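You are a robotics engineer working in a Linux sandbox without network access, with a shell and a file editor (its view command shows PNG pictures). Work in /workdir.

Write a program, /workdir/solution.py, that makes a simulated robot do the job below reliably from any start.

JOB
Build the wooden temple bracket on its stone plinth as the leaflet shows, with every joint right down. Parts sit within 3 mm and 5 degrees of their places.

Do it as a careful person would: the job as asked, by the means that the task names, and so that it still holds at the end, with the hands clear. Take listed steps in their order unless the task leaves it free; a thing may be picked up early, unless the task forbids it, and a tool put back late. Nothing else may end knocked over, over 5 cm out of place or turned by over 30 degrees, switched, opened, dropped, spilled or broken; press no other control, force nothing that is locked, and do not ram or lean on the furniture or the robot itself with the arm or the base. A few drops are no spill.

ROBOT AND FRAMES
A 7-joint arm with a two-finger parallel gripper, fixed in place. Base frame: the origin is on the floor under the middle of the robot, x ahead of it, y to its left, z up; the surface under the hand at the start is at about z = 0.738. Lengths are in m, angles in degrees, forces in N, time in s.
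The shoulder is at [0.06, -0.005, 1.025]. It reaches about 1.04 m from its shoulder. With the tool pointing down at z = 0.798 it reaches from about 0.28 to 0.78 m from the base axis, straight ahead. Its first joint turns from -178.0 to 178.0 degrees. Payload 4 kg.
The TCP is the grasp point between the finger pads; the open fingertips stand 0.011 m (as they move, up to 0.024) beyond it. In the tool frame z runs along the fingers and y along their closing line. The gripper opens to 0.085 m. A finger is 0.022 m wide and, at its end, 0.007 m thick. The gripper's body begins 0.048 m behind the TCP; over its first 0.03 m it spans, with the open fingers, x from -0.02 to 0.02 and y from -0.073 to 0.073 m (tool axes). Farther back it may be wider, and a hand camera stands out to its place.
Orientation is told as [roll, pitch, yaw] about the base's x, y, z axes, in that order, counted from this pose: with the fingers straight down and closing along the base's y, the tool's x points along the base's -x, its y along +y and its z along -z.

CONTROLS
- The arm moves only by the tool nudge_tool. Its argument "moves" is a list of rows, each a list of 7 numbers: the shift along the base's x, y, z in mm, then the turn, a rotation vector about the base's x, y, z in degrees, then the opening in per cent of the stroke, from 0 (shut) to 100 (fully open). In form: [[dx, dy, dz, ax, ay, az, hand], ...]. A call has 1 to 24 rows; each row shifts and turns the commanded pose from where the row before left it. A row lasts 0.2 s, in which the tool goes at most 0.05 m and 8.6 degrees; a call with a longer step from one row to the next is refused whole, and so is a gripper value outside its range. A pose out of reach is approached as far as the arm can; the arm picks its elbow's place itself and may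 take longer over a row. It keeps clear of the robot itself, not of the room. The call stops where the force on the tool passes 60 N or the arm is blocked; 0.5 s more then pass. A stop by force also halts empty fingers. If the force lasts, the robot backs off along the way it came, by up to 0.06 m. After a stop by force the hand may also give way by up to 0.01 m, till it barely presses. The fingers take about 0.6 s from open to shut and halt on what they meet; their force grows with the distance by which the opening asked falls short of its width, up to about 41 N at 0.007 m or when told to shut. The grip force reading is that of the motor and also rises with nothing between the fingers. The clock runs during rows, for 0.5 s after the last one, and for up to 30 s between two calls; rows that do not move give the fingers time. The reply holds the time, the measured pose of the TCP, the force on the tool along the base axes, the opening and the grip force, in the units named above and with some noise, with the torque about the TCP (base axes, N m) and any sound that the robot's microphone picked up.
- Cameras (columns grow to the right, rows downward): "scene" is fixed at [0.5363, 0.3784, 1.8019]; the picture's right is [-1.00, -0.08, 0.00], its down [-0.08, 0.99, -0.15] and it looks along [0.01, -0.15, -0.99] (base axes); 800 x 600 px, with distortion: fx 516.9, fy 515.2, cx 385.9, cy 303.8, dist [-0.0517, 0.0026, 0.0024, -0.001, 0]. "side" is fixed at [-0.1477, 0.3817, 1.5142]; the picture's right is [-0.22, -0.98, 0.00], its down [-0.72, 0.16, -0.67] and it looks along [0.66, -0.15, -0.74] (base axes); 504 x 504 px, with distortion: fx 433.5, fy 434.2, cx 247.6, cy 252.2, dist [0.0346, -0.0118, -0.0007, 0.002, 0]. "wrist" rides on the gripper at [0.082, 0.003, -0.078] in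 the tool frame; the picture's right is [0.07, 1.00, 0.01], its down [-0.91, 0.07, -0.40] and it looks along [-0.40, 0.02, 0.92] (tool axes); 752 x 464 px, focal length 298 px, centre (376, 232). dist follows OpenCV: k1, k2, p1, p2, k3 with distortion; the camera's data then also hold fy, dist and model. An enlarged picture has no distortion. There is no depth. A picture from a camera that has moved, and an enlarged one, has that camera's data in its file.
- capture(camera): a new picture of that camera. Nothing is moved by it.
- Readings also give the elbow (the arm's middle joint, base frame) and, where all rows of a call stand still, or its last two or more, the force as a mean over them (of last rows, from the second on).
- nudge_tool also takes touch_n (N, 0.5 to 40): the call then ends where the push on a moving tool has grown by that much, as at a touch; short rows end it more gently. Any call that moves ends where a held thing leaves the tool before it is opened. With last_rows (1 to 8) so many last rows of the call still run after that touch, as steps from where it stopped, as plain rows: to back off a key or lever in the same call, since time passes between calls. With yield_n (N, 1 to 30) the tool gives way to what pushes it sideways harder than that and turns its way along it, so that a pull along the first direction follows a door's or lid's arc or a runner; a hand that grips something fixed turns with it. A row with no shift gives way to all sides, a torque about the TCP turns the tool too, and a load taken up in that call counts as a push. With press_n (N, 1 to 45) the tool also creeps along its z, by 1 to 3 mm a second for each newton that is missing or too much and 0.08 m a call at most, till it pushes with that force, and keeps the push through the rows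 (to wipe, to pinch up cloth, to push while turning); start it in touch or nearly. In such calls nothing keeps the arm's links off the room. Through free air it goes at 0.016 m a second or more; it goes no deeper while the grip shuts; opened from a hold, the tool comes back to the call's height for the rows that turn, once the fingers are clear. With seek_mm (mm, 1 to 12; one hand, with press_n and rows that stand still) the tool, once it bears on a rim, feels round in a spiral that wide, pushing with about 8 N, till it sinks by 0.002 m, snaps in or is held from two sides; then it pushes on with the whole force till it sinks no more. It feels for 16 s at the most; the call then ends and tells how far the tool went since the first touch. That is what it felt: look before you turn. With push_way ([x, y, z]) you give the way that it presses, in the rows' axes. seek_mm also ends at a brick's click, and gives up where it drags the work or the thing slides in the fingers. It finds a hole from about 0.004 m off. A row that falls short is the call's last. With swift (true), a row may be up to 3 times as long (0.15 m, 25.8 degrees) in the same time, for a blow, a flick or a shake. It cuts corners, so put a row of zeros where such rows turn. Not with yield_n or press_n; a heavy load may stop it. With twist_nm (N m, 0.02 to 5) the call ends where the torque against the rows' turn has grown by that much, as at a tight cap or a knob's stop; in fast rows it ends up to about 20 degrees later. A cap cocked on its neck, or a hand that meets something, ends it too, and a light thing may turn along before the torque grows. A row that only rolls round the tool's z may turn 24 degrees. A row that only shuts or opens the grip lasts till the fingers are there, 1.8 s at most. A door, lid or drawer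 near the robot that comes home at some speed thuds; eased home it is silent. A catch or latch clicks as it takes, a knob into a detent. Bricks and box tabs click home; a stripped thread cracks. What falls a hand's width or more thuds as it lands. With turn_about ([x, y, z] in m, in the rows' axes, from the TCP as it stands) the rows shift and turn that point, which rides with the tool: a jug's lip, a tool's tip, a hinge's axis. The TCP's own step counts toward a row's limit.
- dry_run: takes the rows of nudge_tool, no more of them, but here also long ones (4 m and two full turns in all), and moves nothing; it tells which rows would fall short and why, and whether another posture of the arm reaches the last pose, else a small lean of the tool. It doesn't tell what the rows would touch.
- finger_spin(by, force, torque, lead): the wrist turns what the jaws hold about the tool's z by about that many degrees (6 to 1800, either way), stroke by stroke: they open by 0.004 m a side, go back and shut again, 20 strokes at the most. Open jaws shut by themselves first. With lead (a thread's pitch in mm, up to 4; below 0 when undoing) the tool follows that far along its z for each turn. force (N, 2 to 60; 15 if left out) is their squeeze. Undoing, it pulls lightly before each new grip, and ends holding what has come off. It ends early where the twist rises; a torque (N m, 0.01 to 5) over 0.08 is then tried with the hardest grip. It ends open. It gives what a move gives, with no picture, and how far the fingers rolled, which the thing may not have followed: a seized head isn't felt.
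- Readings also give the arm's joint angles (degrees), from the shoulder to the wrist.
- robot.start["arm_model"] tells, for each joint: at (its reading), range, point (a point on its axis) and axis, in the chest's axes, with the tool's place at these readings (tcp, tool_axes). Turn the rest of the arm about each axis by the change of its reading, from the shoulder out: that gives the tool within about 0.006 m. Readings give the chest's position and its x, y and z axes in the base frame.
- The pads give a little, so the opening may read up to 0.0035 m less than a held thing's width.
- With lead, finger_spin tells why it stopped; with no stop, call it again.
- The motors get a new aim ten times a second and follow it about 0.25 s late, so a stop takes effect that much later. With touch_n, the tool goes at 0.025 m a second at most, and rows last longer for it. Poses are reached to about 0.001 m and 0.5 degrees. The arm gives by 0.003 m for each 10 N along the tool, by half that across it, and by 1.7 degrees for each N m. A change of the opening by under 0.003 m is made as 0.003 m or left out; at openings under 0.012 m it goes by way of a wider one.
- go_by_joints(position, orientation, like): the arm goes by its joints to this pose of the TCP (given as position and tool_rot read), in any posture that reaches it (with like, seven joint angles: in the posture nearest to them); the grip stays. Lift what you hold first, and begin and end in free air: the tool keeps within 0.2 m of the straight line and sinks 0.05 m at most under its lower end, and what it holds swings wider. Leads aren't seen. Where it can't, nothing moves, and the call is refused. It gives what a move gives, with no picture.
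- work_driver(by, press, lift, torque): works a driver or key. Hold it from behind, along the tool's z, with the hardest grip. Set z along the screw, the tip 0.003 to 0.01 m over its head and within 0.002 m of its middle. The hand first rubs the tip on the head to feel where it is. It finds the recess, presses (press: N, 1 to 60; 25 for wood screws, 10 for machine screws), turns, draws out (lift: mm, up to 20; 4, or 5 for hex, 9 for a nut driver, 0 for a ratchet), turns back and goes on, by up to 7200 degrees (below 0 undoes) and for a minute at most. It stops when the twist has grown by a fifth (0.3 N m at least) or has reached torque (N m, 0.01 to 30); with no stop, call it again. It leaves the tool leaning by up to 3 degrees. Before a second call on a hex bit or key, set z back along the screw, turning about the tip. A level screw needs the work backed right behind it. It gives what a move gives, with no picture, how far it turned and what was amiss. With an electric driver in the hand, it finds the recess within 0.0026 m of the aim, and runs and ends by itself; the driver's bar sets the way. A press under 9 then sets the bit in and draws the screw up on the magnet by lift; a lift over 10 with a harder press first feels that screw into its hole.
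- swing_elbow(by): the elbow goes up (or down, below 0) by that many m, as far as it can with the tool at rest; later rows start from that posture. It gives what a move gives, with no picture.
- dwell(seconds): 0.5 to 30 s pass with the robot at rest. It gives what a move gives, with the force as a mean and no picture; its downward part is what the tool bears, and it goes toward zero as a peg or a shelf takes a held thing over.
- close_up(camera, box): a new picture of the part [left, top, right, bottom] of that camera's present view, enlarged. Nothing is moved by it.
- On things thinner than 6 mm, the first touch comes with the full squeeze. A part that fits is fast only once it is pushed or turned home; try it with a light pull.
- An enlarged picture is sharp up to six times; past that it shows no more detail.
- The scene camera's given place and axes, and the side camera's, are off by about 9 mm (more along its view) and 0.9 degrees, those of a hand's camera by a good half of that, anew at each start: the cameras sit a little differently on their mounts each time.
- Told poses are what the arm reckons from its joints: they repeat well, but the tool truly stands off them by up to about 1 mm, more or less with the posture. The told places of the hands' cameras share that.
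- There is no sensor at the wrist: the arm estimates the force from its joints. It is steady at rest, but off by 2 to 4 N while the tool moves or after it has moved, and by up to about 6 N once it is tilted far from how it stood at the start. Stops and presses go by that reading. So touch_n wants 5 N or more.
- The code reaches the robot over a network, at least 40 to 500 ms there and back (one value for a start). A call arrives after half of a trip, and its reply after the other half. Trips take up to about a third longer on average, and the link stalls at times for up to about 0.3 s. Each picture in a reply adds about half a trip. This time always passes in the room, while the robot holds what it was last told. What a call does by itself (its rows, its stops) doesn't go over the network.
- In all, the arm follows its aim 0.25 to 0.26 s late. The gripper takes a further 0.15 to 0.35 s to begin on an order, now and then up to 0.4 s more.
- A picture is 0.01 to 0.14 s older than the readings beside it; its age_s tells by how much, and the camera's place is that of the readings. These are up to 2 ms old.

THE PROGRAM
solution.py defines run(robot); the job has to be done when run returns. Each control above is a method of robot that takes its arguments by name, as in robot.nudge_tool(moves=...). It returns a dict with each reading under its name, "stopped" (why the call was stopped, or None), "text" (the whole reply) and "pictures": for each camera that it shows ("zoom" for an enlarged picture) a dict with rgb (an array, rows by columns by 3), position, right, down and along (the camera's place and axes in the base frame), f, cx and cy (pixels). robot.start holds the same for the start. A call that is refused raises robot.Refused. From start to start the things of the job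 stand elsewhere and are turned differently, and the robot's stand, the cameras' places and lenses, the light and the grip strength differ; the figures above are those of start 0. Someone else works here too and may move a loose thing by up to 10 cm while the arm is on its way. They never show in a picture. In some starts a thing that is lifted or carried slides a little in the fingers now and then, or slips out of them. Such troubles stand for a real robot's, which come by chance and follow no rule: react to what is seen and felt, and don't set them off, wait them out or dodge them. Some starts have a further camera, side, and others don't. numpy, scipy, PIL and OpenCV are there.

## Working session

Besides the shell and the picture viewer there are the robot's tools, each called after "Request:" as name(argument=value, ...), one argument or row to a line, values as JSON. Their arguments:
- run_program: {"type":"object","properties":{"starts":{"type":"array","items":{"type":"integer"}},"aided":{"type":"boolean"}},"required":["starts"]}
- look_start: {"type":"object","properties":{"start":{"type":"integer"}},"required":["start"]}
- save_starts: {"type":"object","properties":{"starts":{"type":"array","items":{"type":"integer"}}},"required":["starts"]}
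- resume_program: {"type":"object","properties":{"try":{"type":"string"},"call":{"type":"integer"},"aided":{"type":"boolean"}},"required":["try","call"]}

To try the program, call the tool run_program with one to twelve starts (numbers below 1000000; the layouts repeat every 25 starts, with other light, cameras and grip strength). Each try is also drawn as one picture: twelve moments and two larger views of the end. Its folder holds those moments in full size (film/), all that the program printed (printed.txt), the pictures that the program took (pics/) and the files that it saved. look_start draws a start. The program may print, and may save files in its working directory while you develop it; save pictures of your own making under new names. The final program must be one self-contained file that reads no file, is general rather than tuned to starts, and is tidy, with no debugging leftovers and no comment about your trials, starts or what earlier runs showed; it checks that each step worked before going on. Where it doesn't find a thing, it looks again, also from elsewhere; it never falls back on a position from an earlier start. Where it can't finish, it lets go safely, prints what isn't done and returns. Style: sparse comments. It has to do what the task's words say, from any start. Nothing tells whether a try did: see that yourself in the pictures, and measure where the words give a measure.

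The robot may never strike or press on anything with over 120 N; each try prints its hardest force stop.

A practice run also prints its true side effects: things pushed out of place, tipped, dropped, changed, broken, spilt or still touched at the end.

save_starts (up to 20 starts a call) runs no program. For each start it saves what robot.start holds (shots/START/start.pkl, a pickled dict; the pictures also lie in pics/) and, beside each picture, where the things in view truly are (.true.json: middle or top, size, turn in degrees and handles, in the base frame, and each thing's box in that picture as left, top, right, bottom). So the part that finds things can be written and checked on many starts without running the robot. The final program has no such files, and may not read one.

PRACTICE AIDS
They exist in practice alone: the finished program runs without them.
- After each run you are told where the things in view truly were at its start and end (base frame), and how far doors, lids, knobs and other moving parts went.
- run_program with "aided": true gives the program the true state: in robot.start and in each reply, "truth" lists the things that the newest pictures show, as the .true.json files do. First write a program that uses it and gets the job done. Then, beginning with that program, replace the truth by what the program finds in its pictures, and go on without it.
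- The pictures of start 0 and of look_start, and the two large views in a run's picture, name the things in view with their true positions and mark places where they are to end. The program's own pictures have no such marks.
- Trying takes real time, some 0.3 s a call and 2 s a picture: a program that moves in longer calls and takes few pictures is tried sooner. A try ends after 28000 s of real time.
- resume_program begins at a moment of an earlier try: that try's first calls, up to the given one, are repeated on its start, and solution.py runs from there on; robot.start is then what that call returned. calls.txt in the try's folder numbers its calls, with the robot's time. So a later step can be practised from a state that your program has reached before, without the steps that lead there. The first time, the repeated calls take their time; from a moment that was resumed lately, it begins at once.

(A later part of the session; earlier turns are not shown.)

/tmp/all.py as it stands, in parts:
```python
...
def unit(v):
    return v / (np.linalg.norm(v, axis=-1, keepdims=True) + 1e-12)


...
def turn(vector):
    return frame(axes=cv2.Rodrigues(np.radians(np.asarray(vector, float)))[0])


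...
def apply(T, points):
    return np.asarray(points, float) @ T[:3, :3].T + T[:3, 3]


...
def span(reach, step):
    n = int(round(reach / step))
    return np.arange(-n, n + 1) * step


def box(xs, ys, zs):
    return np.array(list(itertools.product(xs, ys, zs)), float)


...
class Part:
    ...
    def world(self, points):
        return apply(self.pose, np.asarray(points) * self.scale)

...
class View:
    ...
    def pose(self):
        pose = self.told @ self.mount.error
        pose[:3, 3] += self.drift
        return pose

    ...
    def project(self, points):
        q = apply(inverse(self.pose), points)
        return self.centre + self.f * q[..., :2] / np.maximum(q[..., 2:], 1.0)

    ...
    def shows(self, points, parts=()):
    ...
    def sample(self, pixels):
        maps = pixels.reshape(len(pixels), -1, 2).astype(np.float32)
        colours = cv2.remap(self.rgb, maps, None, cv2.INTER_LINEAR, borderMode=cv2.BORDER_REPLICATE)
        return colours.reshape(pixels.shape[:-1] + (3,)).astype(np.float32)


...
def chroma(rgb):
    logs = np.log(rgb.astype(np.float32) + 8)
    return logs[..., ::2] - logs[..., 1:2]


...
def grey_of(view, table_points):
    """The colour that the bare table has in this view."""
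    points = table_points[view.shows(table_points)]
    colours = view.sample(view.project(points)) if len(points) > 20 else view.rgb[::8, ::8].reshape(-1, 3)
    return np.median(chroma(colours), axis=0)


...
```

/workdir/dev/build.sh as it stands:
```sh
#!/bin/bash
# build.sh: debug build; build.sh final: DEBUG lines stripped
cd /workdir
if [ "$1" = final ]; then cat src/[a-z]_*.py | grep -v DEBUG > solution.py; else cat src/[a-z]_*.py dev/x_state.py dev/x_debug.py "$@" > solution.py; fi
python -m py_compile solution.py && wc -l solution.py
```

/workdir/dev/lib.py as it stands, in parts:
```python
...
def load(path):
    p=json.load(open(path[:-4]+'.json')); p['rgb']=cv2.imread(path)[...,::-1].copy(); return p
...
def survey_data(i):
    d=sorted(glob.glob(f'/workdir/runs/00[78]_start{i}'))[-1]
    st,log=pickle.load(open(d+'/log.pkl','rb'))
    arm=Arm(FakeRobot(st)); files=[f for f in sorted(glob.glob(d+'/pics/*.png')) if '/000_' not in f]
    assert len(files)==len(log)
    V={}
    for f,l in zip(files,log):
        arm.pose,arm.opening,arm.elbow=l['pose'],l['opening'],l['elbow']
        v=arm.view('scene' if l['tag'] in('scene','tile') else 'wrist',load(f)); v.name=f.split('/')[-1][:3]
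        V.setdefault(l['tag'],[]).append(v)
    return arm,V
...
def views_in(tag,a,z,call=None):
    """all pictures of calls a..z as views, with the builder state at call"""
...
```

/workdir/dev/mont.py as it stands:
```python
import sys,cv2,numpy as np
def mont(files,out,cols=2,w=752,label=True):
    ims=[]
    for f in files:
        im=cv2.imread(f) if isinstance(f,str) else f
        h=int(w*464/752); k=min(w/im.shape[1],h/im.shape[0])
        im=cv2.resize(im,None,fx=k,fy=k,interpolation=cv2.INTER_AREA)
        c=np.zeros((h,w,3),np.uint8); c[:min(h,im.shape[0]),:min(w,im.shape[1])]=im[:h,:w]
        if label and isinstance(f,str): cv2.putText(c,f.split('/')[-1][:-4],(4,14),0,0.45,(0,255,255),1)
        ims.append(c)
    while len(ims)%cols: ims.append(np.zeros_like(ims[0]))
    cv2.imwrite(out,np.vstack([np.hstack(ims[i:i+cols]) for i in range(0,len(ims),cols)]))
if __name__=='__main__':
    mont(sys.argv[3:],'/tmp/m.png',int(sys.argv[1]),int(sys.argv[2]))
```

```bash
cd /workdir; cat > dev/t1.py <<'E'
import lib; from lib import *; lib.DEBUG=None
for d in sorted(glob.glob('/workdir/runs/03[89]_start*')):
    tag=d[-11:-8]+':'+d[-2:]
    st=sorted(pickle.load(open(d+'/log.pkl','rb'))[2])
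    b,V=views_in(tag,1,min(st[1],80),st[1]); pl=b.plinth; out=[[] for _ in range(4)]; lum=[[] for _ in range(4)]
    for v in V.values():
        if v.cam!='wrist': continue
        for side in range(4):
            spin=turn(90*side*Z); pts=pl.world(apply(spin,box(span(30,3),[-66],(10,12,14)))); seen=v.shows(pts,b.parts)
            if seen.mean()>0.3 and unit(v.eye-pts.mean(0))@(pl.pose@spin)[:3,1]<-0.2:
                out[side].append(np.median(chroma(v.sample(v.project(pts[seen]))),0)-grey_of(v,b.table_points))
    w=lambda t:t@[0.5,-0.87]
    print(tag,'plaque',max(out[0],key=w) if out[0] else None,'others',max(sum(out[1:],[]),key=w),[len(o) for o in out])
E
python dev/t1.py
```

```text
038:38 plaque [ 0.18 -0.83] others [0.   0.01] [1, 0, 5, 4]
038:48 plaque [ 0.19 -0.47] others [ 0.01 -0.01] [1, 0, 4, 7]
038:51 plaque [ 0.11 -0.51] others [-0.02  0.03] [3, 3, 0, 0]
038:52 plaque [ 0.24 -0.74] others [0.01 0.02] [7, 3, 1, 0]
038:54 plaque [ 0.26 -0.46] others [-0.02  0.02] [3, 2, 1, 0]
038:56 plaque [ 0.19 -1.03] others [ 0.01 -0.03] [8, 1, 0, 3]
038:57 plaque [ 0.23 -0.79] others [0.   0.01] [4, 0, 0, 6]
038:58 plaque [ 0.13 -0.39] others [-0.01  0.03] [3, 2, 1, 0]
038:59 plaque [ 0.2  -0.48] others [-0. -0.] [1, 2, 2, 2]
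038:60 plaque [ 0.21 -0.58] others [-0.01 -0.  ] [1, 4, 4, 2]
038:61 plaque [ 0.16 -0.61] others [0.01 0.04] [2, 0, 0, 6]
038:62 plaque [ 0.19 -0.33] others [ 0.01 -0.02] [1, 5, 5, 3]
039:56 plaque [ 0.19 -1.04] others [ 0.01 -0.02] [8, 1, 0, 3]
039:60 plaque [ 0.2  -0.58] others [-0.  0.] [1, 4, 4, 2]
039:61 plaque [ 0.15 -0.61] others [0.   0.04] [2, 0, 0, 6]
039:63 plaque [ 0.19 -0.43] others [-0.02  0.  ] [1, 0, 4, 3]
039:64 plaque [ 0.19 -0.44] others [-0.01  0.01] [3, 0, 0, 5]
039:65 plaque [ 0.16 -0.36] others [0.   0.02] [3, 1, 0, 4]
039:66 plaque [ 0.16 -0.64] others [0.04 0.02] [6, 0, 0, 3]
039:67 plaque [ 0.27 -1.23] others [-0.02  0.02] [5, 3, 1, 0]
039:68 plaque [ 0.3  -1.22] others [0.04 0.01] [2, 5, 2, 3]
039:69 plaque [ 0.28 -0.7 ] others [0.01 0.  ] [1, 3, 2, 6]
039:70 plaque [ 0.18 -0.3 ] others [-0.01  0.01] [1, 2, 0, 3]
039:71 plaque [ 0.24 -0.48] others [ 0.01 -0.  ] [7, 1, 0, 3]
```

```bash
cd /workdir; dev/build.sh; cp -r src /tmp/src_040
```

```text
2467 solution.py
```

Request:
run_program(
  starts=[68,72,73,74,75,76,77,78,1055,1071,1034,1066],
)

```text
start 68: the program ran to its end; ended at 750 s after 420 calls; force stops 0; side effects: none; picture: runs/044_start68/film.png
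truly, at the start (base frame, m): stone plinth middle [0.51, 0.261, 0.772], turned 139.0 degrees; round column middle [0.614, 0.338, 0.778], turned -165.0 degrees; large cross block middle [0.682, 0.296, 0.763], turned 3.0 degrees; short blue arm middle [0.377, 0.143, 0.763], turned -38.0 degrees; short green arm middle [0.412, 0.185, 0.763], turned -36.0 degrees; grooved block middle [0.499, 0.1, 0.759], turned -160.0 degrees; grooved block middle [0.596, 0.047, 0.759], turned 127.0 degrees; grooved block middle [0.675, -0.052, 0.759], turned -20.0 degrees; grooved block middle [0.775, -0.057, 0.759], turned -133.0 degrees; small cross block middle [0.738, 0.143, 0.759], turned 178.0 degrees; long blue arm middle [0.232, 0.425, 0.763], turned 132.0 degrees; long green arm middle [0.447, 0.405, 0.763], turned 44.0 degrees; grooved block middle [0.777, 0.082, 0.759], turned -84.0 degrees; grooved block middle [0.653, 0.167, 0.759], turned -37.0 degrees; grooved block middle [0.678, 0.113, 0.759], turned -127.0 degrees; grooved block middle [0.685, -0.15, 0.759], turned -126.0 degrees
truly, at the end (base frame, m): stone plinth middle [0.51, 0.261, 0.772], turned 139.0 degrees; round column middle [0.509, 0.261, 0.81], turned 139.0 degrees; large cross block middle [0.51, 0.261, 0.844], turned -41.0 degrees; short blue arm middle [0.51, 0.261, 0.861], turned -41.0 degrees; short green arm middle [0.51, 0.261, 0.861], turned 49.0 degrees; grooved block middle [0.479, 0.287, 0.879], turned 139.0 degrees; grooved block middle [0.536, 0.291, 0.879], turned -130.0 degrees; grooved block middle [0.569, 0.21, 0.912], turned 49.0 degrees; grooved block middle [0.46, 0.202, 0.912], turned -41.0 degrees; small cross block middle [0.51, 0.261, 0.879], turned 139.0 degrees; long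 blue arm middle [0.51, 0.261, 0.895], turned 140.0 degrees; long green arm middle [0.51, 0.261, 0.895], turned 49.0 degrees; grooved block middle [0.452, 0.311, 0.912], turned -130.0 degrees; grooved block middle [0.541, 0.235, 0.879], turned -40.0 degrees; grooved block middle [0.483, 0.23, 0.879], turned 50.0 degrees; grooved block middle [0.56, 0.319, 0.912], turned -40.0 degrees
420 END 0

start 72: the program ran to its end; ended at 814 s after 432 calls; force stops 0; side effects: none; picture: runs/044_start72/film.png
truly, at the start (base frame, m): stone plinth middle [0.405, 0.269, 0.77], turned -96.0 degrees; round column middle [0.478, 0.108, 0.777], turned -68.0 degrees; large cross block middle [0.661, 0.262, 0.762], turned -62.0 degrees; short blue arm middle [0.145, 0.459, 0.762], turned -33.0 degrees; short green arm middle [0.234, 0.357, 0.762], turned -96.0 degrees; grooved block middle [0.567, 0.302, 0.757], turned 150.0 degrees; grooved block middle [0.773, 0.242, 0.757], turned -32.0 degrees; grooved block middle [0.669, 0.133, 0.757], turned 171.0 degrees; grooved block middle [0.48, 0.437, 0.757], turned -80.0 degrees; small cross block middle [0.622, 0.186, 0.757], turned 7.0 degrees; long blue arm middle [0.405, 0.496, 0.762], turned 61.0 degrees; long green arm middle [0.236, 0.614, 0.762], turned -140.0 degrees; grooved block middle [0.74, 0.142, 0.757], turned 119.0 degrees; grooved block middle [0.611, 0.058, 0.757], turned 148.0 degrees; grooved block middle [0.54, 0.12, 0.757], turned -120.0 degrees; grooved block middle [0.576, 0.0, 0.757], turned 29.0 degrees
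truly, at the end (base frame, m): stone plinth middle [0.405, 0.269, 0.77], turned -96.0 degrees; round column middle [0.405, 0.269, 0.81], turned 174.0 degrees; large cross block middle [0.405, 0.269, 0.845], turned 175.0 degrees; short blue arm middle [0.405, 0.269, 0.862], turned 85.0 degrees; short green arm middle [0.405, 0.269, 0.862], turned -5.0 degrees; grooved block middle [0.402, 0.227, 0.88], turned -95.0 degrees; grooved block middle [0.327, 0.276, 0.915], turned 85.0 degrees; grooved block middle [0.398, 0.19, 0.915], turned -5.0 degrees; grooved block middle [0.409, 0.31, 0.88], turned 85.0 degrees; small cross block middle [0.406, 0.269, 0.88], turned -95.0 degrees; long blue arm middle [0.406, 0.269, 0.897], turned 85.0 degrees; long green arm middle [0.405, 0.269, 0.897], turned -5.0 degrees; grooved block middle [0.485, 0.262, 0.915], turned 84.0 degrees; grooved block middle [0.364, 0.273, 0.88], turned 175.0 degrees; grooved block middle [0.447, 0.265, 0.88], turned -5.0 degrees; grooved block middle [0.413, 0.348, 0.915], turned -6.0 degrees
432 END 0

start 73: the program ran to its end; ended at 822 s after 414 calls; force stops 0; side effects: none; picture: runs/044_start73/film.png
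truly, at the start (base frame, m): stone plinth middle [0.508, 0.311, 0.767], turned 44.0 degrees; round column middle [0.627, 0.073, 0.774], turned -44.0 degrees; large cross block middle [0.834, 0.241, 0.759], turned -139.0 degrees; short blue arm middle [0.279, 0.331, 0.759], turned -16.0 degrees; short green arm middle [0.167, 0.398, 0.759], turned -54.0 degrees; grooved block middle [0.493, 0.135, 0.754], turned 159.0 degrees; grooved block middle [0.601, 0.114, 0.754], turned -136.0 degrees; grooved block middle [0.383, 0.231, 0.754], turned 11.0 degrees; grooved block middle [0.516, 0.188, 0.754], turned -138.0 degrees; small cross block middle [0.662, -0.012, 0.754], turned -26.0 degrees; long blue arm middle [0.277, 0.622, 0.759], turned -128.0 degrees; long green arm middle [0.436, 0.397, 0.759], turned 54.0 degrees; grooved block middle [0.859, 0.104, 0.754], turned 13.0 degrees; grooved block middle [0.758, 0.128, 0.754], turned 176.0 degrees; grooved block middle [0.752, 0.303, 0.754], turned -145.0 degrees; grooved block middle [0.732, -0.011, 0.754], turned 118.0 degrees
truly, at the end (base frame, m): stone plinth middle [0.508, 0.311, 0.767], turned 44.0 degrees; round column middle [0.507, 0.311, 0.806], turned -136.0 degrees; large cross block middle [0.507, 0.311, 0.839], turned 134.0 degrees; short blue arm middle [0.507, 0.311, 0.856], turned 44.0 degrees; short green arm middle [0.508, 0.311, 0.856], turned -46.0 degrees; grooved block middle [0.48, 0.34, 0.874], turned 134.0 degrees; grooved block middle [0.536, 0.282, 0.874], turned -45.0 degrees; grooved block middle [0.478, 0.283, 0.874], turned -136.0 degrees; grooved block middle [0.536, 0.339, 0.874], turned 44.0 degrees; small cross block middle [0.508, 0.311, 0.874], turned -136.0 degrees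; long blue arm middle [0.508, 0.311, 0.889], turned -136.0 degrees; long green arm middle [0.507, 0.311, 0.889], turned -45.0 degrees; grooved block middle [0.561, 0.257, 0.907], turned 44.0 degrees; grooved block middle [0.452, 0.258, 0.907], turned 134.0 degrees; grooved block middle [0.563, 0.365, 0.907], turned 134.0 degrees; grooved block middle [0.454, 0.366, 0.907], turned -136.0 degrees
414 END 0

start 74: the program ran to its end; ended at 826 s after 442 calls; force stops 0; side effects: none; picture: runs/044_start74/film.png
truly, at the start (base frame, m): stone plinth middle [0.501, 0.373, 0.77], turned -128.0 degrees; round column middle [0.464, 0.213, 0.778], turned 61.0 degrees; large cross block middle [0.736, 0.108, 0.761], turned -109.0 degrees; short blue arm middle [0.3, 0.376, 0.761], turned -48.0 degrees; short green arm middle [0.119, 0.492, 0.761], turned 140.0 degrees; grooved block middle [0.736, 0.264, 0.755], turned -160.0 degrees; grooved block middle [0.652, 0.224, 0.755], turned 129.0 degrees; grooved block middle [0.667, 0.462, 0.755], turned -159.0 degrees; grooved block middle [0.615, 0.126, 0.755], turned 122.0 degrees; small cross block middle [0.816, 0.202, 0.755], turned 71.0 degrees; long blue arm middle [0.372, 0.553, 0.761], turned 51.0 degrees; long green arm middle [0.42, 0.469, 0.761], turned -154.0 degrees; grooved block middle [0.628, 0.062, 0.755], turned -110.0 degrees; grooved block middle [0.613, 0.285, 0.755], turned 175.0 degrees; grooved block middle [0.6, 0.51, 0.755], turned 135.0 degrees; grooved block middle [0.758, 0.336, 0.755], turned -24.0 degrees
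truly, at the end (base frame, m): stone plinth middle [0.501, 0.373, 0.77], turned -128.0 degrees; round column middle [0.501, 0.373, 0.815], turned -38.0 degrees; large cross block middle [0.501, 0.373, 0.854], turned -38.0 degrees; short blue arm middle [0.501, 0.373, 0.873], turned 52.0 degrees; short green arm middle [0.501, 0.373, 0.873], turned -38.0 degrees; grooved block middle [0.447, 0.303, 0.933], turned 141.0 degrees; grooved block middle [0.464, 0.401, 0.894], turned 142.0 degrees; grooved block middle [0.537, 0.345, 0.894], turned 142.0 degrees; grooved block middle [0.571, 0.318, 0.933], turned -129.0 degrees; small cross block middle [0.501, 0.373, 0.894], turned 142.0 degrees; long blue arm middle [0.501, 0.373, 0.912], turned 52.0 degrees; long green arm middle [0.501, 0.373, 0.912], turned -38.0 degrees; grooved block middle [0.431, 0.427, 0.933], turned 52.0 degrees; grooved block middle [0.472, 0.336, 0.894], turned 52.0 degrees; grooved block middle [0.53, 0.409, 0.894], turned 52.0 degrees; grooved block middle [0.557, 0.443, 0.933], turned -38.0 degrees
116  the hand was stopped on its way
442 END 0

start 75: the program ran to its end; ended at 1013 s after 516 calls; force stops 0; side effects: none; picture: runs/044_start75/film.png
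truly, at the start (base frame, m): stone plinth middle [0.566, 0.321, 0.762], turned 59.0 degrees; round column middle [0.723, 0.187, 0.768], turned 159.0 degrees; large cross block middle [0.667, 0.106, 0.753], turned 108.0 degrees; short blue arm middle [0.286, 0.387, 0.753], turned 133.0 degrees; short green arm middle [0.442, 0.225, 0.753], turned 170.0 degrees; grooved block middle [0.76, -0.074, 0.748], turned -116.0 degrees; grooved block middle [0.893, 0.253, 0.748], turned -167.0 degrees; grooved block middle [0.534, 0.147, 0.748], turned 135.0 degrees; grooved block middle [0.643, 0.008, 0.748], turned -23.0 degrees; small cross block middle [0.599, 0.155, 0.748], turned -57.0 degrees; long blue arm middle [0.29, 0.572, 0.753], turned -122.0 degrees; long green arm middle [0.417, 0.468, 0.753], turned 47.0 degrees; grooved block middle [0.75, 0.141, 0.748], turned 61.0 degrees; grooved block middle [0.756, 0.035, 0.748], turned -84.0 degrees; grooved block middle [0.875, 0.128, 0.748], turned -107.0 degrees; grooved block middle [0.716, 0.249, 0.748], turned 153.0 degrees
truly, at the end (base frame, m): stone plinth middle [0.566, 0.321, 0.762], turned 59.0 degrees; round column middle [0.566, 0.321, 0.801], turned 149.0 degrees; large cross block middle [0.566, 0.321, 0.836], turned 59.0 degrees; short blue arm middle [0.566, 0.321, 0.853], turned -120.0 degrees; short green arm middle [0.566, 0.321, 0.853], turned 150.0 degrees; grooved block middle [0.636, 0.282, 0.907], turned -120.0 degrees; grooved block middle [0.608, 0.39, 0.907], turned 150.0 degrees; grooved block middle [0.545, 0.285, 0.872], turned -120.0 degrees; grooved block middle [0.602, 0.301, 0.872], turned -30.0 degrees; small cross block middle [0.567, 0.322, 0.872], turned -120.0 degrees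; long blue arm middle [0.567, 0.322, 0.888], turned -120.0 degrees; long green arm middle [0.567, 0.321, 0.888], turned -30.0 degrees; grooved block middle [0.53, 0.343, 0.872], turned -30.0 degrees; grooved block middle [0.498, 0.361, 0.907], turned -121.0 degrees; grooved block middle [0.527, 0.253, 0.907], turned -30.0 degrees; grooved block middle [0.587, 0.357, 0.872], turned -120.0 degrees
354  the grooved block is not where it was
516 END 0

start 76: the program ran to its end; ended at 718 s after 445 calls; force stops 0; side effects: none; picture: runs/044_start76/film.png
truly, at the start (base frame, m): stone plinth middle [0.581, 0.052, 0.758], turned -119.0 degrees; round column middle [0.686, -0.039, 0.765], turned 119.0 degrees; large cross block middle [0.387, -0.221, 0.749], turned -133.0 degrees; short blue arm middle [0.424, 0.153, 0.749], turned 112.0 degrees; short green arm middle [0.453, 0.269, 0.749], turned 110.0 degrees; grooved block middle [0.513, -0.097, 0.744], turned 104.0 degrees; grooved block middle [0.422, -0.323, 0.744], turned 147.0 degrees; grooved block middle [0.575, -0.11, 0.744], turned -149.0 degrees; grooved block middle [0.706, 0.012, 0.744], turned 41.0 degrees; small cross block middle [0.381, -0.072, 0.744], turned 36.0 degrees; long blue arm middle [0.608, 0.182, 0.749], turned -5.0 degrees; long green arm middle [0.589, 0.262, 0.749], turned -12.0 degrees; grooved block middle [0.618, -0.268, 0.744], turned 119.0 degrees; grooved block middle [0.712, 0.102, 0.744], turned -156.0 degrees; grooved block middle [0.621, -0.153, 0.744], turned -67.0 degrees; grooved block middle [0.53, -0.2, 0.744], turned -39.0 degrees
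truly, at the end (base frame, m): stone plinth middle [0.581, 0.052, 0.758], turned -119.0 degrees; round column middle [0.582, 0.051, 0.799], turned -30.0 degrees; large cross block middle [0.581, 0.052, 0.834], turned -30.0 degrees; short blue arm middle [0.581, 0.052, 0.852], turned -120.0 degrees; short green arm middle [0.581, 0.052, 0.852], turned 151.0 degrees; grooved block middle [0.544, 0.073, 0.87], turned 151.0 degrees; grooved block middle [0.511, 0.091, 0.906], turned -119.0 degrees; grooved block middle [0.618, 0.031, 0.87], turned -29.0 degrees; grooved block middle [0.561, 0.015, 0.87], turned -119.0 degrees; small cross block middle [0.581, 0.052, 0.87], turned -119.0 degrees; long blue arm middle [0.581, 0.052, 0.887], turned 61.0 degrees; long green arm middle [0.581, 0.052, 0.887], turned 151.0 degrees; grooved block middle [0.653, 0.012, 0.906], turned -119.0 degrees; grooved block middle [0.602, 0.089, 0.87], turned -120.0 degrees; grooved block middle [0.542, -0.019, 0.906], turned 150.0 degrees; grooved block middle [0.621, 0.123, 0.906], turned 150.0 degrees
276  the long green arm does not sit right
445 END 0

start 77: the program ran to its end; ended at 1033 s after 502 calls; force stops 0; side effects: none; picture: runs/044_start77/film.png
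truly, at the start (base frame, m): stone plinth middle [0.512, 0.416, 0.757], turned -89.0 degrees; round column middle [0.622, 0.288, 0.764], turned -147.0 degrees; large cross block middle [0.447, 0.215, 0.748], turned 112.0 degrees; short blue arm middle [0.368, 0.294, 0.748], turned -49.0 degrees; short green arm middle [0.172, 0.475, 0.748], turned 0.0 degrees; grooved block middle [0.263, 0.393, 0.743], turned 48.0 degrees; grooved block middle [0.798, 0.152, 0.743], turned -163.0 degrees; grooved block middle [0.697, 0.384, 0.743], turned -60.0 degrees; grooved block middle [0.692, 0.322, 0.743], turned 93.0 degrees; small cross block middle [0.652, 0.201, 0.743], turned 117.0 degrees; long blue arm middle [0.372, 0.529, 0.748], turned -131.0 degrees; long green arm middle [0.356, 0.61, 0.748], turned 53.0 degrees; grooved block middle [0.696, 0.063, 0.743], turned -175.0 degrees; grooved block middle [0.742, 0.109, 0.743], turned 93.0 degrees; grooved block middle [0.524, 0.158, 0.743], turned -176.0 degrees; grooved block middle [0.633, 0.353, 0.743], turned -97.0 degrees
truly, at the end (base frame, m): stone plinth middle [0.512, 0.416, 0.757], turned -89.0 degrees; round column middle [0.513, 0.416, 0.797], turned 91.0 degrees; large cross block middle [0.513, 0.416, 0.832], turned 0.0 degrees; short blue arm middle [0.513, 0.417, 0.849], turned 90.0 degrees; short green arm middle [0.513, 0.417, 0.849], turned -180.0 degrees; grooved block middle [0.471, 0.417, 0.868], turned -180.0 degrees; grooved block middle [0.593, 0.417, 0.903], turned -89.0 degrees; grooved block middle [0.513, 0.458, 0.868], turned 90.0 degrees; grooved block middle [0.555, 0.417, 0.868], turned 1.0 degrees; small cross block middle [0.513, 0.417, 0.868], turned 0.0 degrees; long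 blue arm middle [0.513, 0.417, 0.884], turned -90.0 degrees; long green arm middle [0.513, 0.417, 0.884], turned -180.0 degrees; grooved block middle [0.433, 0.416, 0.903], turned -89.0 degrees; grooved block middle [0.513, 0.497, 0.903], turned -179.0 degrees; grooved block middle [0.513, 0.337, 0.903], turned -179.0 degrees; grooved block middle [0.513, 0.374, 0.868], turned -90.0 degrees
 93  the large cross block is not where it was
212  the grooved block can't be seated as it is held
307  retry long green arm
502 END 0

start 78: the program ran to its end; ended at 841 s after 440 calls; force stops 0; side effects: none; picture: runs/044_start78/film.png
truly, at the start (base frame, m): stone plinth middle [0.56, 0.227, 0.773], turned -49.0 degrees; round column middle [0.637, 0.137, 0.781], turned 164.0 degrees; large cross block middle [0.824, 0.167, 0.763], turned -7.0 degrees; short blue arm middle [0.308, 0.316, 0.763], turned -38.0 degrees; short green arm middle [0.463, 0.11, 0.763], turned 120.0 degrees; grooved block middle [0.707, -0.034, 0.758], turned -171.0 degrees; grooved block middle [0.785, -0.033, 0.758], turned 46.0 degrees; grooved block middle [0.832, -0.061, 0.758], turned 39.0 degrees; grooved block middle [0.679, 0.377, 0.758], turned 77.0 degrees; small cross block middle [0.804, 0.084, 0.758], turned 10.0 degrees; long blue arm middle [0.563, 0.365, 0.763], turned 35.0 degrees; long green arm middle [0.529, 0.438, 0.763], turned -127.0 degrees; grooved block middle [0.681, 0.184, 0.758], turned 64.0 degrees; grooved block middle [0.708, 0.323, 0.758], turned 102.0 degrees; grooved block middle [0.629, -0.063, 0.758], turned 120.0 degrees; grooved block middle [0.578, 0.012, 0.758], turned -157.0 degrees
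truly, at the end (base frame, m): stone plinth middle [0.56, 0.227, 0.773], turned -49.0 degrees; round column middle [0.561, 0.228, 0.817], turned 42.0 degrees; large cross block middle [0.561, 0.228, 0.856], turned 42.0 degrees; short blue arm middle [0.561, 0.228, 0.876], turned -49.0 degrees; short green arm middle [0.561, 0.228, 0.876], turned -138.0 degrees; grooved block middle [0.503, 0.296, 0.935], turned -139.0 degrees; grooved block middle [0.627, 0.288, 0.935], turned 131.0 degrees; grooved block middle [0.495, 0.17, 0.935], turned -48.0 degrees; grooved block middle [0.595, 0.259, 0.896], turned 42.0 degrees; small cross block middle [0.561, 0.229, 0.896], turned 42.0 degrees; long blue arm middle [0.561, 0.229, 0.914], turned -49.0 degrees; long green arm middle [0.561, 0.229, 0.914], turned -138.0 degrees; grooved block middle [0.591, 0.193, 0.896], turned 131.0 degrees; grooved block middle [0.53, 0.263, 0.896], turned -49.0 degrees; grooved block middle [0.619, 0.163, 0.935], turned -139.0 degrees; grooved block middle [0.526, 0.197, 0.896], turned 42.0 degrees
236  the long green arm is not where it was
440 END 0

start 1055: the program ran to its end; ended at 736 s after 416 calls; force stops 0; side effects: none; picture: runs/044_start1055/film.png
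truly, at the start (base frame, m): stone plinth middle [0.558, 0.377, 0.775], turned -14.0 degrees; round column middle [0.614, 0.115, 0.783], turned 0.0 degrees; large cross block middle [0.718, 0.352, 0.766], turned 37.0 degrees; short blue arm middle [0.352, 0.319, 0.766], turned 140.0 degrees; short green arm middle [0.169, 0.378, 0.766], turned 150.0 degrees; grooved block middle [0.398, 0.229, 0.76], turned 123.0 degrees; grooved block middle [0.693, 0.124, 0.76], turned -49.0 degrees; grooved block middle [0.679, 0.057, 0.76], turned -47.0 degrees; grooved block middle [0.526, 0.083, 0.76], turned 26.0 degrees; small cross block middle [0.547, 0.198, 0.76], turned 80.0 degrees; long blue arm middle [0.336, 0.515, 0.766], turned 57.0 degrees; long green arm middle [0.23, 0.566, 0.766], turned 45.0 degrees; grooved block middle [0.751, 0.212, 0.76], turned 114.0 degrees; grooved block middle [0.474, 0.218, 0.76], turned -78.0 degrees; grooved block middle [0.791, 0.101, 0.76], turned 28.0 degrees; grooved block middle [0.651, 0.278, 0.76], turned -63.0 degrees
truly, at the end (base frame, m): stone plinth middle [0.558, 0.377, 0.775], turned -14.0 degrees; round column middle [0.558, 0.378, 0.82], turned -14.0 degrees; large cross block middle [0.558, 0.378, 0.859], turned 75.0 degrees; short blue arm middle [0.558, 0.378, 0.878], turned -15.0 degrees; short green arm middle [0.558, 0.378, 0.878], turned -105.0 degrees; grooved block middle [0.57, 0.422, 0.899], turned -105.0 degrees; grooved block middle [0.643, 0.355, 0.938], turned 75.0 degrees; grooved block middle [0.58, 0.463, 0.938], turned 166.0 degrees; grooved block middle [0.472, 0.4, 0.938], turned -104.0 degrees; small cross block middle [0.558, 0.378, 0.899], turned -15.0 degrees; long blue arm middle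 [0.558, 0.378, 0.917], turned -15.0 degrees; long green arm middle [0.558, 0.377, 0.917], turned -105.0 degrees; grooved block middle [0.545, 0.332, 0.899], turned -105.0 degrees; grooved block middle [0.513, 0.39, 0.899], turned -15.0 degrees; grooved block middle [0.535, 0.292, 0.938], turned 165.0 degrees; grooved block middle [0.603, 0.366, 0.899], turned -15.0 degrees
416 END 0

start 1071: the program ran to its end; ended at 837 s after 442 calls; force stops 0; side effects: none; picture: runs/044_start1071/film.png
truly, at the start (base frame, m): stone plinth middle [0.536, 0.284, 0.759], turned -55.0 degrees; round column middle [0.758, -0.01, 0.765], turned -169.0 degrees; large cross block middle [0.675, 0.219, 0.75], turned 165.0 degrees; short blue arm middle [0.343, 0.277, 0.75], turned -9.0 degrees; short green arm middle [0.164, 0.41, 0.75], turned 149.0 degrees; grooved block middle [0.356, 0.345, 0.746], turned -111.0 degrees; grooved block middle [0.599, 0.057, 0.746], turned -130.0 degrees; grooved block middle [0.675, 0.034, 0.746], turned -73.0 degrees; grooved block middle [0.723, 0.311, 0.746], turned 116.0 degrees; small cross block middle [0.403, 0.181, 0.746], turned 58.0 degrees; long blue arm middle [0.438, 0.474, 0.75], turned 49.0 degrees; long green arm middle [0.295, 0.562, 0.75], turned 53.0 degrees; grooved block middle [0.511, 0.157, 0.746], turned 54.0 degrees; grooved block middle [0.579, 0.182, 0.746], turned -33.0 degrees; grooved block middle [0.826, 0.245, 0.746], turned 137.0 degrees; grooved block middle [0.699, 0.361, 0.746], turned 84.0 degrees
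truly, at the end (base frame, m): stone plinth middle [0.536, 0.284, 0.759], turned -55.0 degrees; round column middle [0.537, 0.285, 0.797], turned -145.0 degrees; large cross block middle [0.537, 0.285, 0.83], turned -145.0 degrees; short blue arm middle [0.537, 0.285, 0.846], turned 124.0 degrees; short green arm middle [0.537, 0.285, 0.846], turned -146.0 degrees; grooved block middle [0.579, 0.222, 0.897], turned 35.0 degrees; grooved block middle [0.495, 0.348, 0.897], turned 35.0 degrees; grooved block middle [0.6, 0.328, 0.897], turned 125.0 degrees; grooved block middle [0.504, 0.263, 0.864], turned 34.0 degrees; small cross block middle [0.537, 0.285, 0.864], turned -55.0 degrees; long blue arm middle [0.537, 0.285, 0.879], turned -56.0 degrees; long green arm middle [0.537, 0.285, 0.879], turned -146.0 degrees; grooved block middle [0.515, 0.318, 0.864], turned -56.0 degrees; grooved block middle [0.559, 0.252, 0.864], turned 124.0 degrees; grooved block middle [0.474, 0.243, 0.897], turned 125.0 degrees; grooved block middle [0.57, 0.307, 0.864], turned 34.0 degrees
183  the grooved block is not where it was
442 END 0

start 1034: the program ran to its end; ended at 758 s after 445 calls; force stops 0; side effects: none; picture: runs/044_start1034/film.png
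truly, at the start (base frame, m): stone plinth middle [0.432, 0.208, 0.762], turned 169.0 degrees; round column middle [0.767, 0.255, 0.77], turned 49.0 degrees; large cross block middle [0.633, 0.004, 0.753], turned -114.0 degrees; short blue arm middle [0.533, 0.41, 0.753], turned 69.0 degrees; short green arm middle [0.21, 0.322, 0.753], turned 122.0 degrees; grooved block middle [0.299, 0.176, 0.747], turned -28.0 degrees; grooved block middle [0.535, 0.036, 0.747], turned 55.0 degrees; grooved block middle [0.63, -0.087, 0.747], turned 138.0 degrees; grooved block middle [0.606, 0.238, 0.747], turned 71.0 degrees; small cross block middle [0.466, 0.02, 0.747], turned 154.0 degrees; long blue arm middle [0.382, 0.414, 0.753], turned 44.0 degrees; long green arm middle [0.336, 0.305, 0.753], turned 43.0 degrees; grooved block middle [0.562, 0.321, 0.747], turned -52.0 degrees; grooved block middle [0.735, -0.002, 0.747], turned 107.0 degrees; grooved block middle [0.739, 0.154, 0.747], turned -129.0 degrees; grooved block middle [0.589, 0.159, 0.747], turned 56.0 degrees
truly, at the end (base frame, m): stone plinth middle [0.432, 0.208, 0.762], turned 169.0 degrees; round column middle [0.432, 0.207, 0.807], turned 79.0 degrees; large cross block middle [0.432, 0.207, 0.846], turned 80.0 degrees; short blue arm middle [0.432, 0.207, 0.865], turned -10.0 degrees; short green arm middle [0.432, 0.208, 0.865], turned -100.0 degrees; grooved block middle [0.387, 0.216, 0.886], turned -10.0 degrees; grooved block middle [0.345, 0.224, 0.925], turned -100.0 degrees; grooved block middle [0.416, 0.121, 0.925], turned -11.0 degrees; grooved block middle [0.44, 0.254, 0.886], turned -101.0 degrees; small cross block middle [0.432, 0.208, 0.886], turned -10.0 degrees; long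 blue arm middle [0.432, 0.208, 0.904], turned -10.0 degrees; long green arm middle [0.432, 0.208, 0.904], turned 80.0 degrees; grooved block middle [0.424, 0.162, 0.886], turned 80.0 degrees; grooved block middle [0.448, 0.295, 0.925], turned 170.0 degrees; grooved block middle [0.52, 0.192, 0.925], turned -100.0 degrees; grooved block middle [0.478, 0.199, 0.886], turned 170.0 degrees
445 END 0

start 1066: the program ran to its end; ended at 994 s after 478 calls; force stops 0; side effects: none; picture: runs/044_start1066/film.png
truly, at the start (base frame, m): stone plinth middle [0.609, 0.301, 0.762], turned -48.0 degrees; round column middle [0.868, -0.045, 0.769], turned 31.0 degrees; large cross block middle [0.672, 0.129, 0.752], turned -66.0 degrees; short blue arm middle [0.246, 0.302, 0.752], turned -64.0 degrees; short green arm middle [0.345, 0.182, 0.752], turned 151.0 degrees; grooved block middle [0.513, 0.12, 0.747], turned 169.0 degrees; grooved block middle [0.598, 0.083, 0.747], turned 38.0 degrees; grooved block middle [0.767, -0.053, 0.747], turned 91.0 degrees; grooved block middle [0.668, 0.031, 0.747], turned 128.0 degrees; small cross block middle [0.535, 0.168, 0.747], turned 82.0 degrees; long blue arm middle [0.283, 0.435, 0.752], turned -146.0 degrees; long green arm middle [0.441, 0.362, 0.752], turned 43.0 degrees; grooved block middle [0.683, -0.095, 0.747], turned 62.0 degrees; grooved block middle [0.439, 0.113, 0.747], turned -98.0 degrees; grooved block middle [0.732, 0.205, 0.747], turned -80.0 degrees; grooved block middle [0.757, 0.131, 0.747], turned 23.0 degrees
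truly, at the end (base frame, m): stone plinth middle [0.609, 0.301, 0.762], turned -48.0 degrees; round column middle [0.61, 0.301, 0.805], turned 42.0 degrees; large cross block middle [0.61, 0.301, 0.843], turned -137.0 degrees; short blue arm middle [0.61, 0.302, 0.862], turned -47.0 degrees; short green arm middle [0.61, 0.302, 0.862], turned -137.0 degrees; grooved block middle [0.579, 0.335, 0.882], turned 133.0 degrees; grooved block middle [0.644, 0.332, 0.882], turned -137.0 degrees; grooved block middle [0.674, 0.361, 0.92], turned 132.0 degrees; grooved block middle [0.67, 0.238, 0.92], turned -137.0 degrees; small cross block middle [0.611, 0.302, 0.882], turned 43.0 degrees; long blue arm middle [0.611, 0.301, 0.9], turned 133.0 degrees; long green arm middle [0.61, 0.301, 0.9], turned 43.0 degrees; grooved block middle [0.547, 0.242, 0.92], turned -47.0 degrees; grooved block middle [0.552, 0.364, 0.92], turned 43.0 degrees; grooved block middle [0.641, 0.269, 0.882], turned -47.0 degrees; grooved block middle [0.578, 0.271, 0.882], turned 43.0 degrees
274  the fingers missed the grooved block
478 END 0
```

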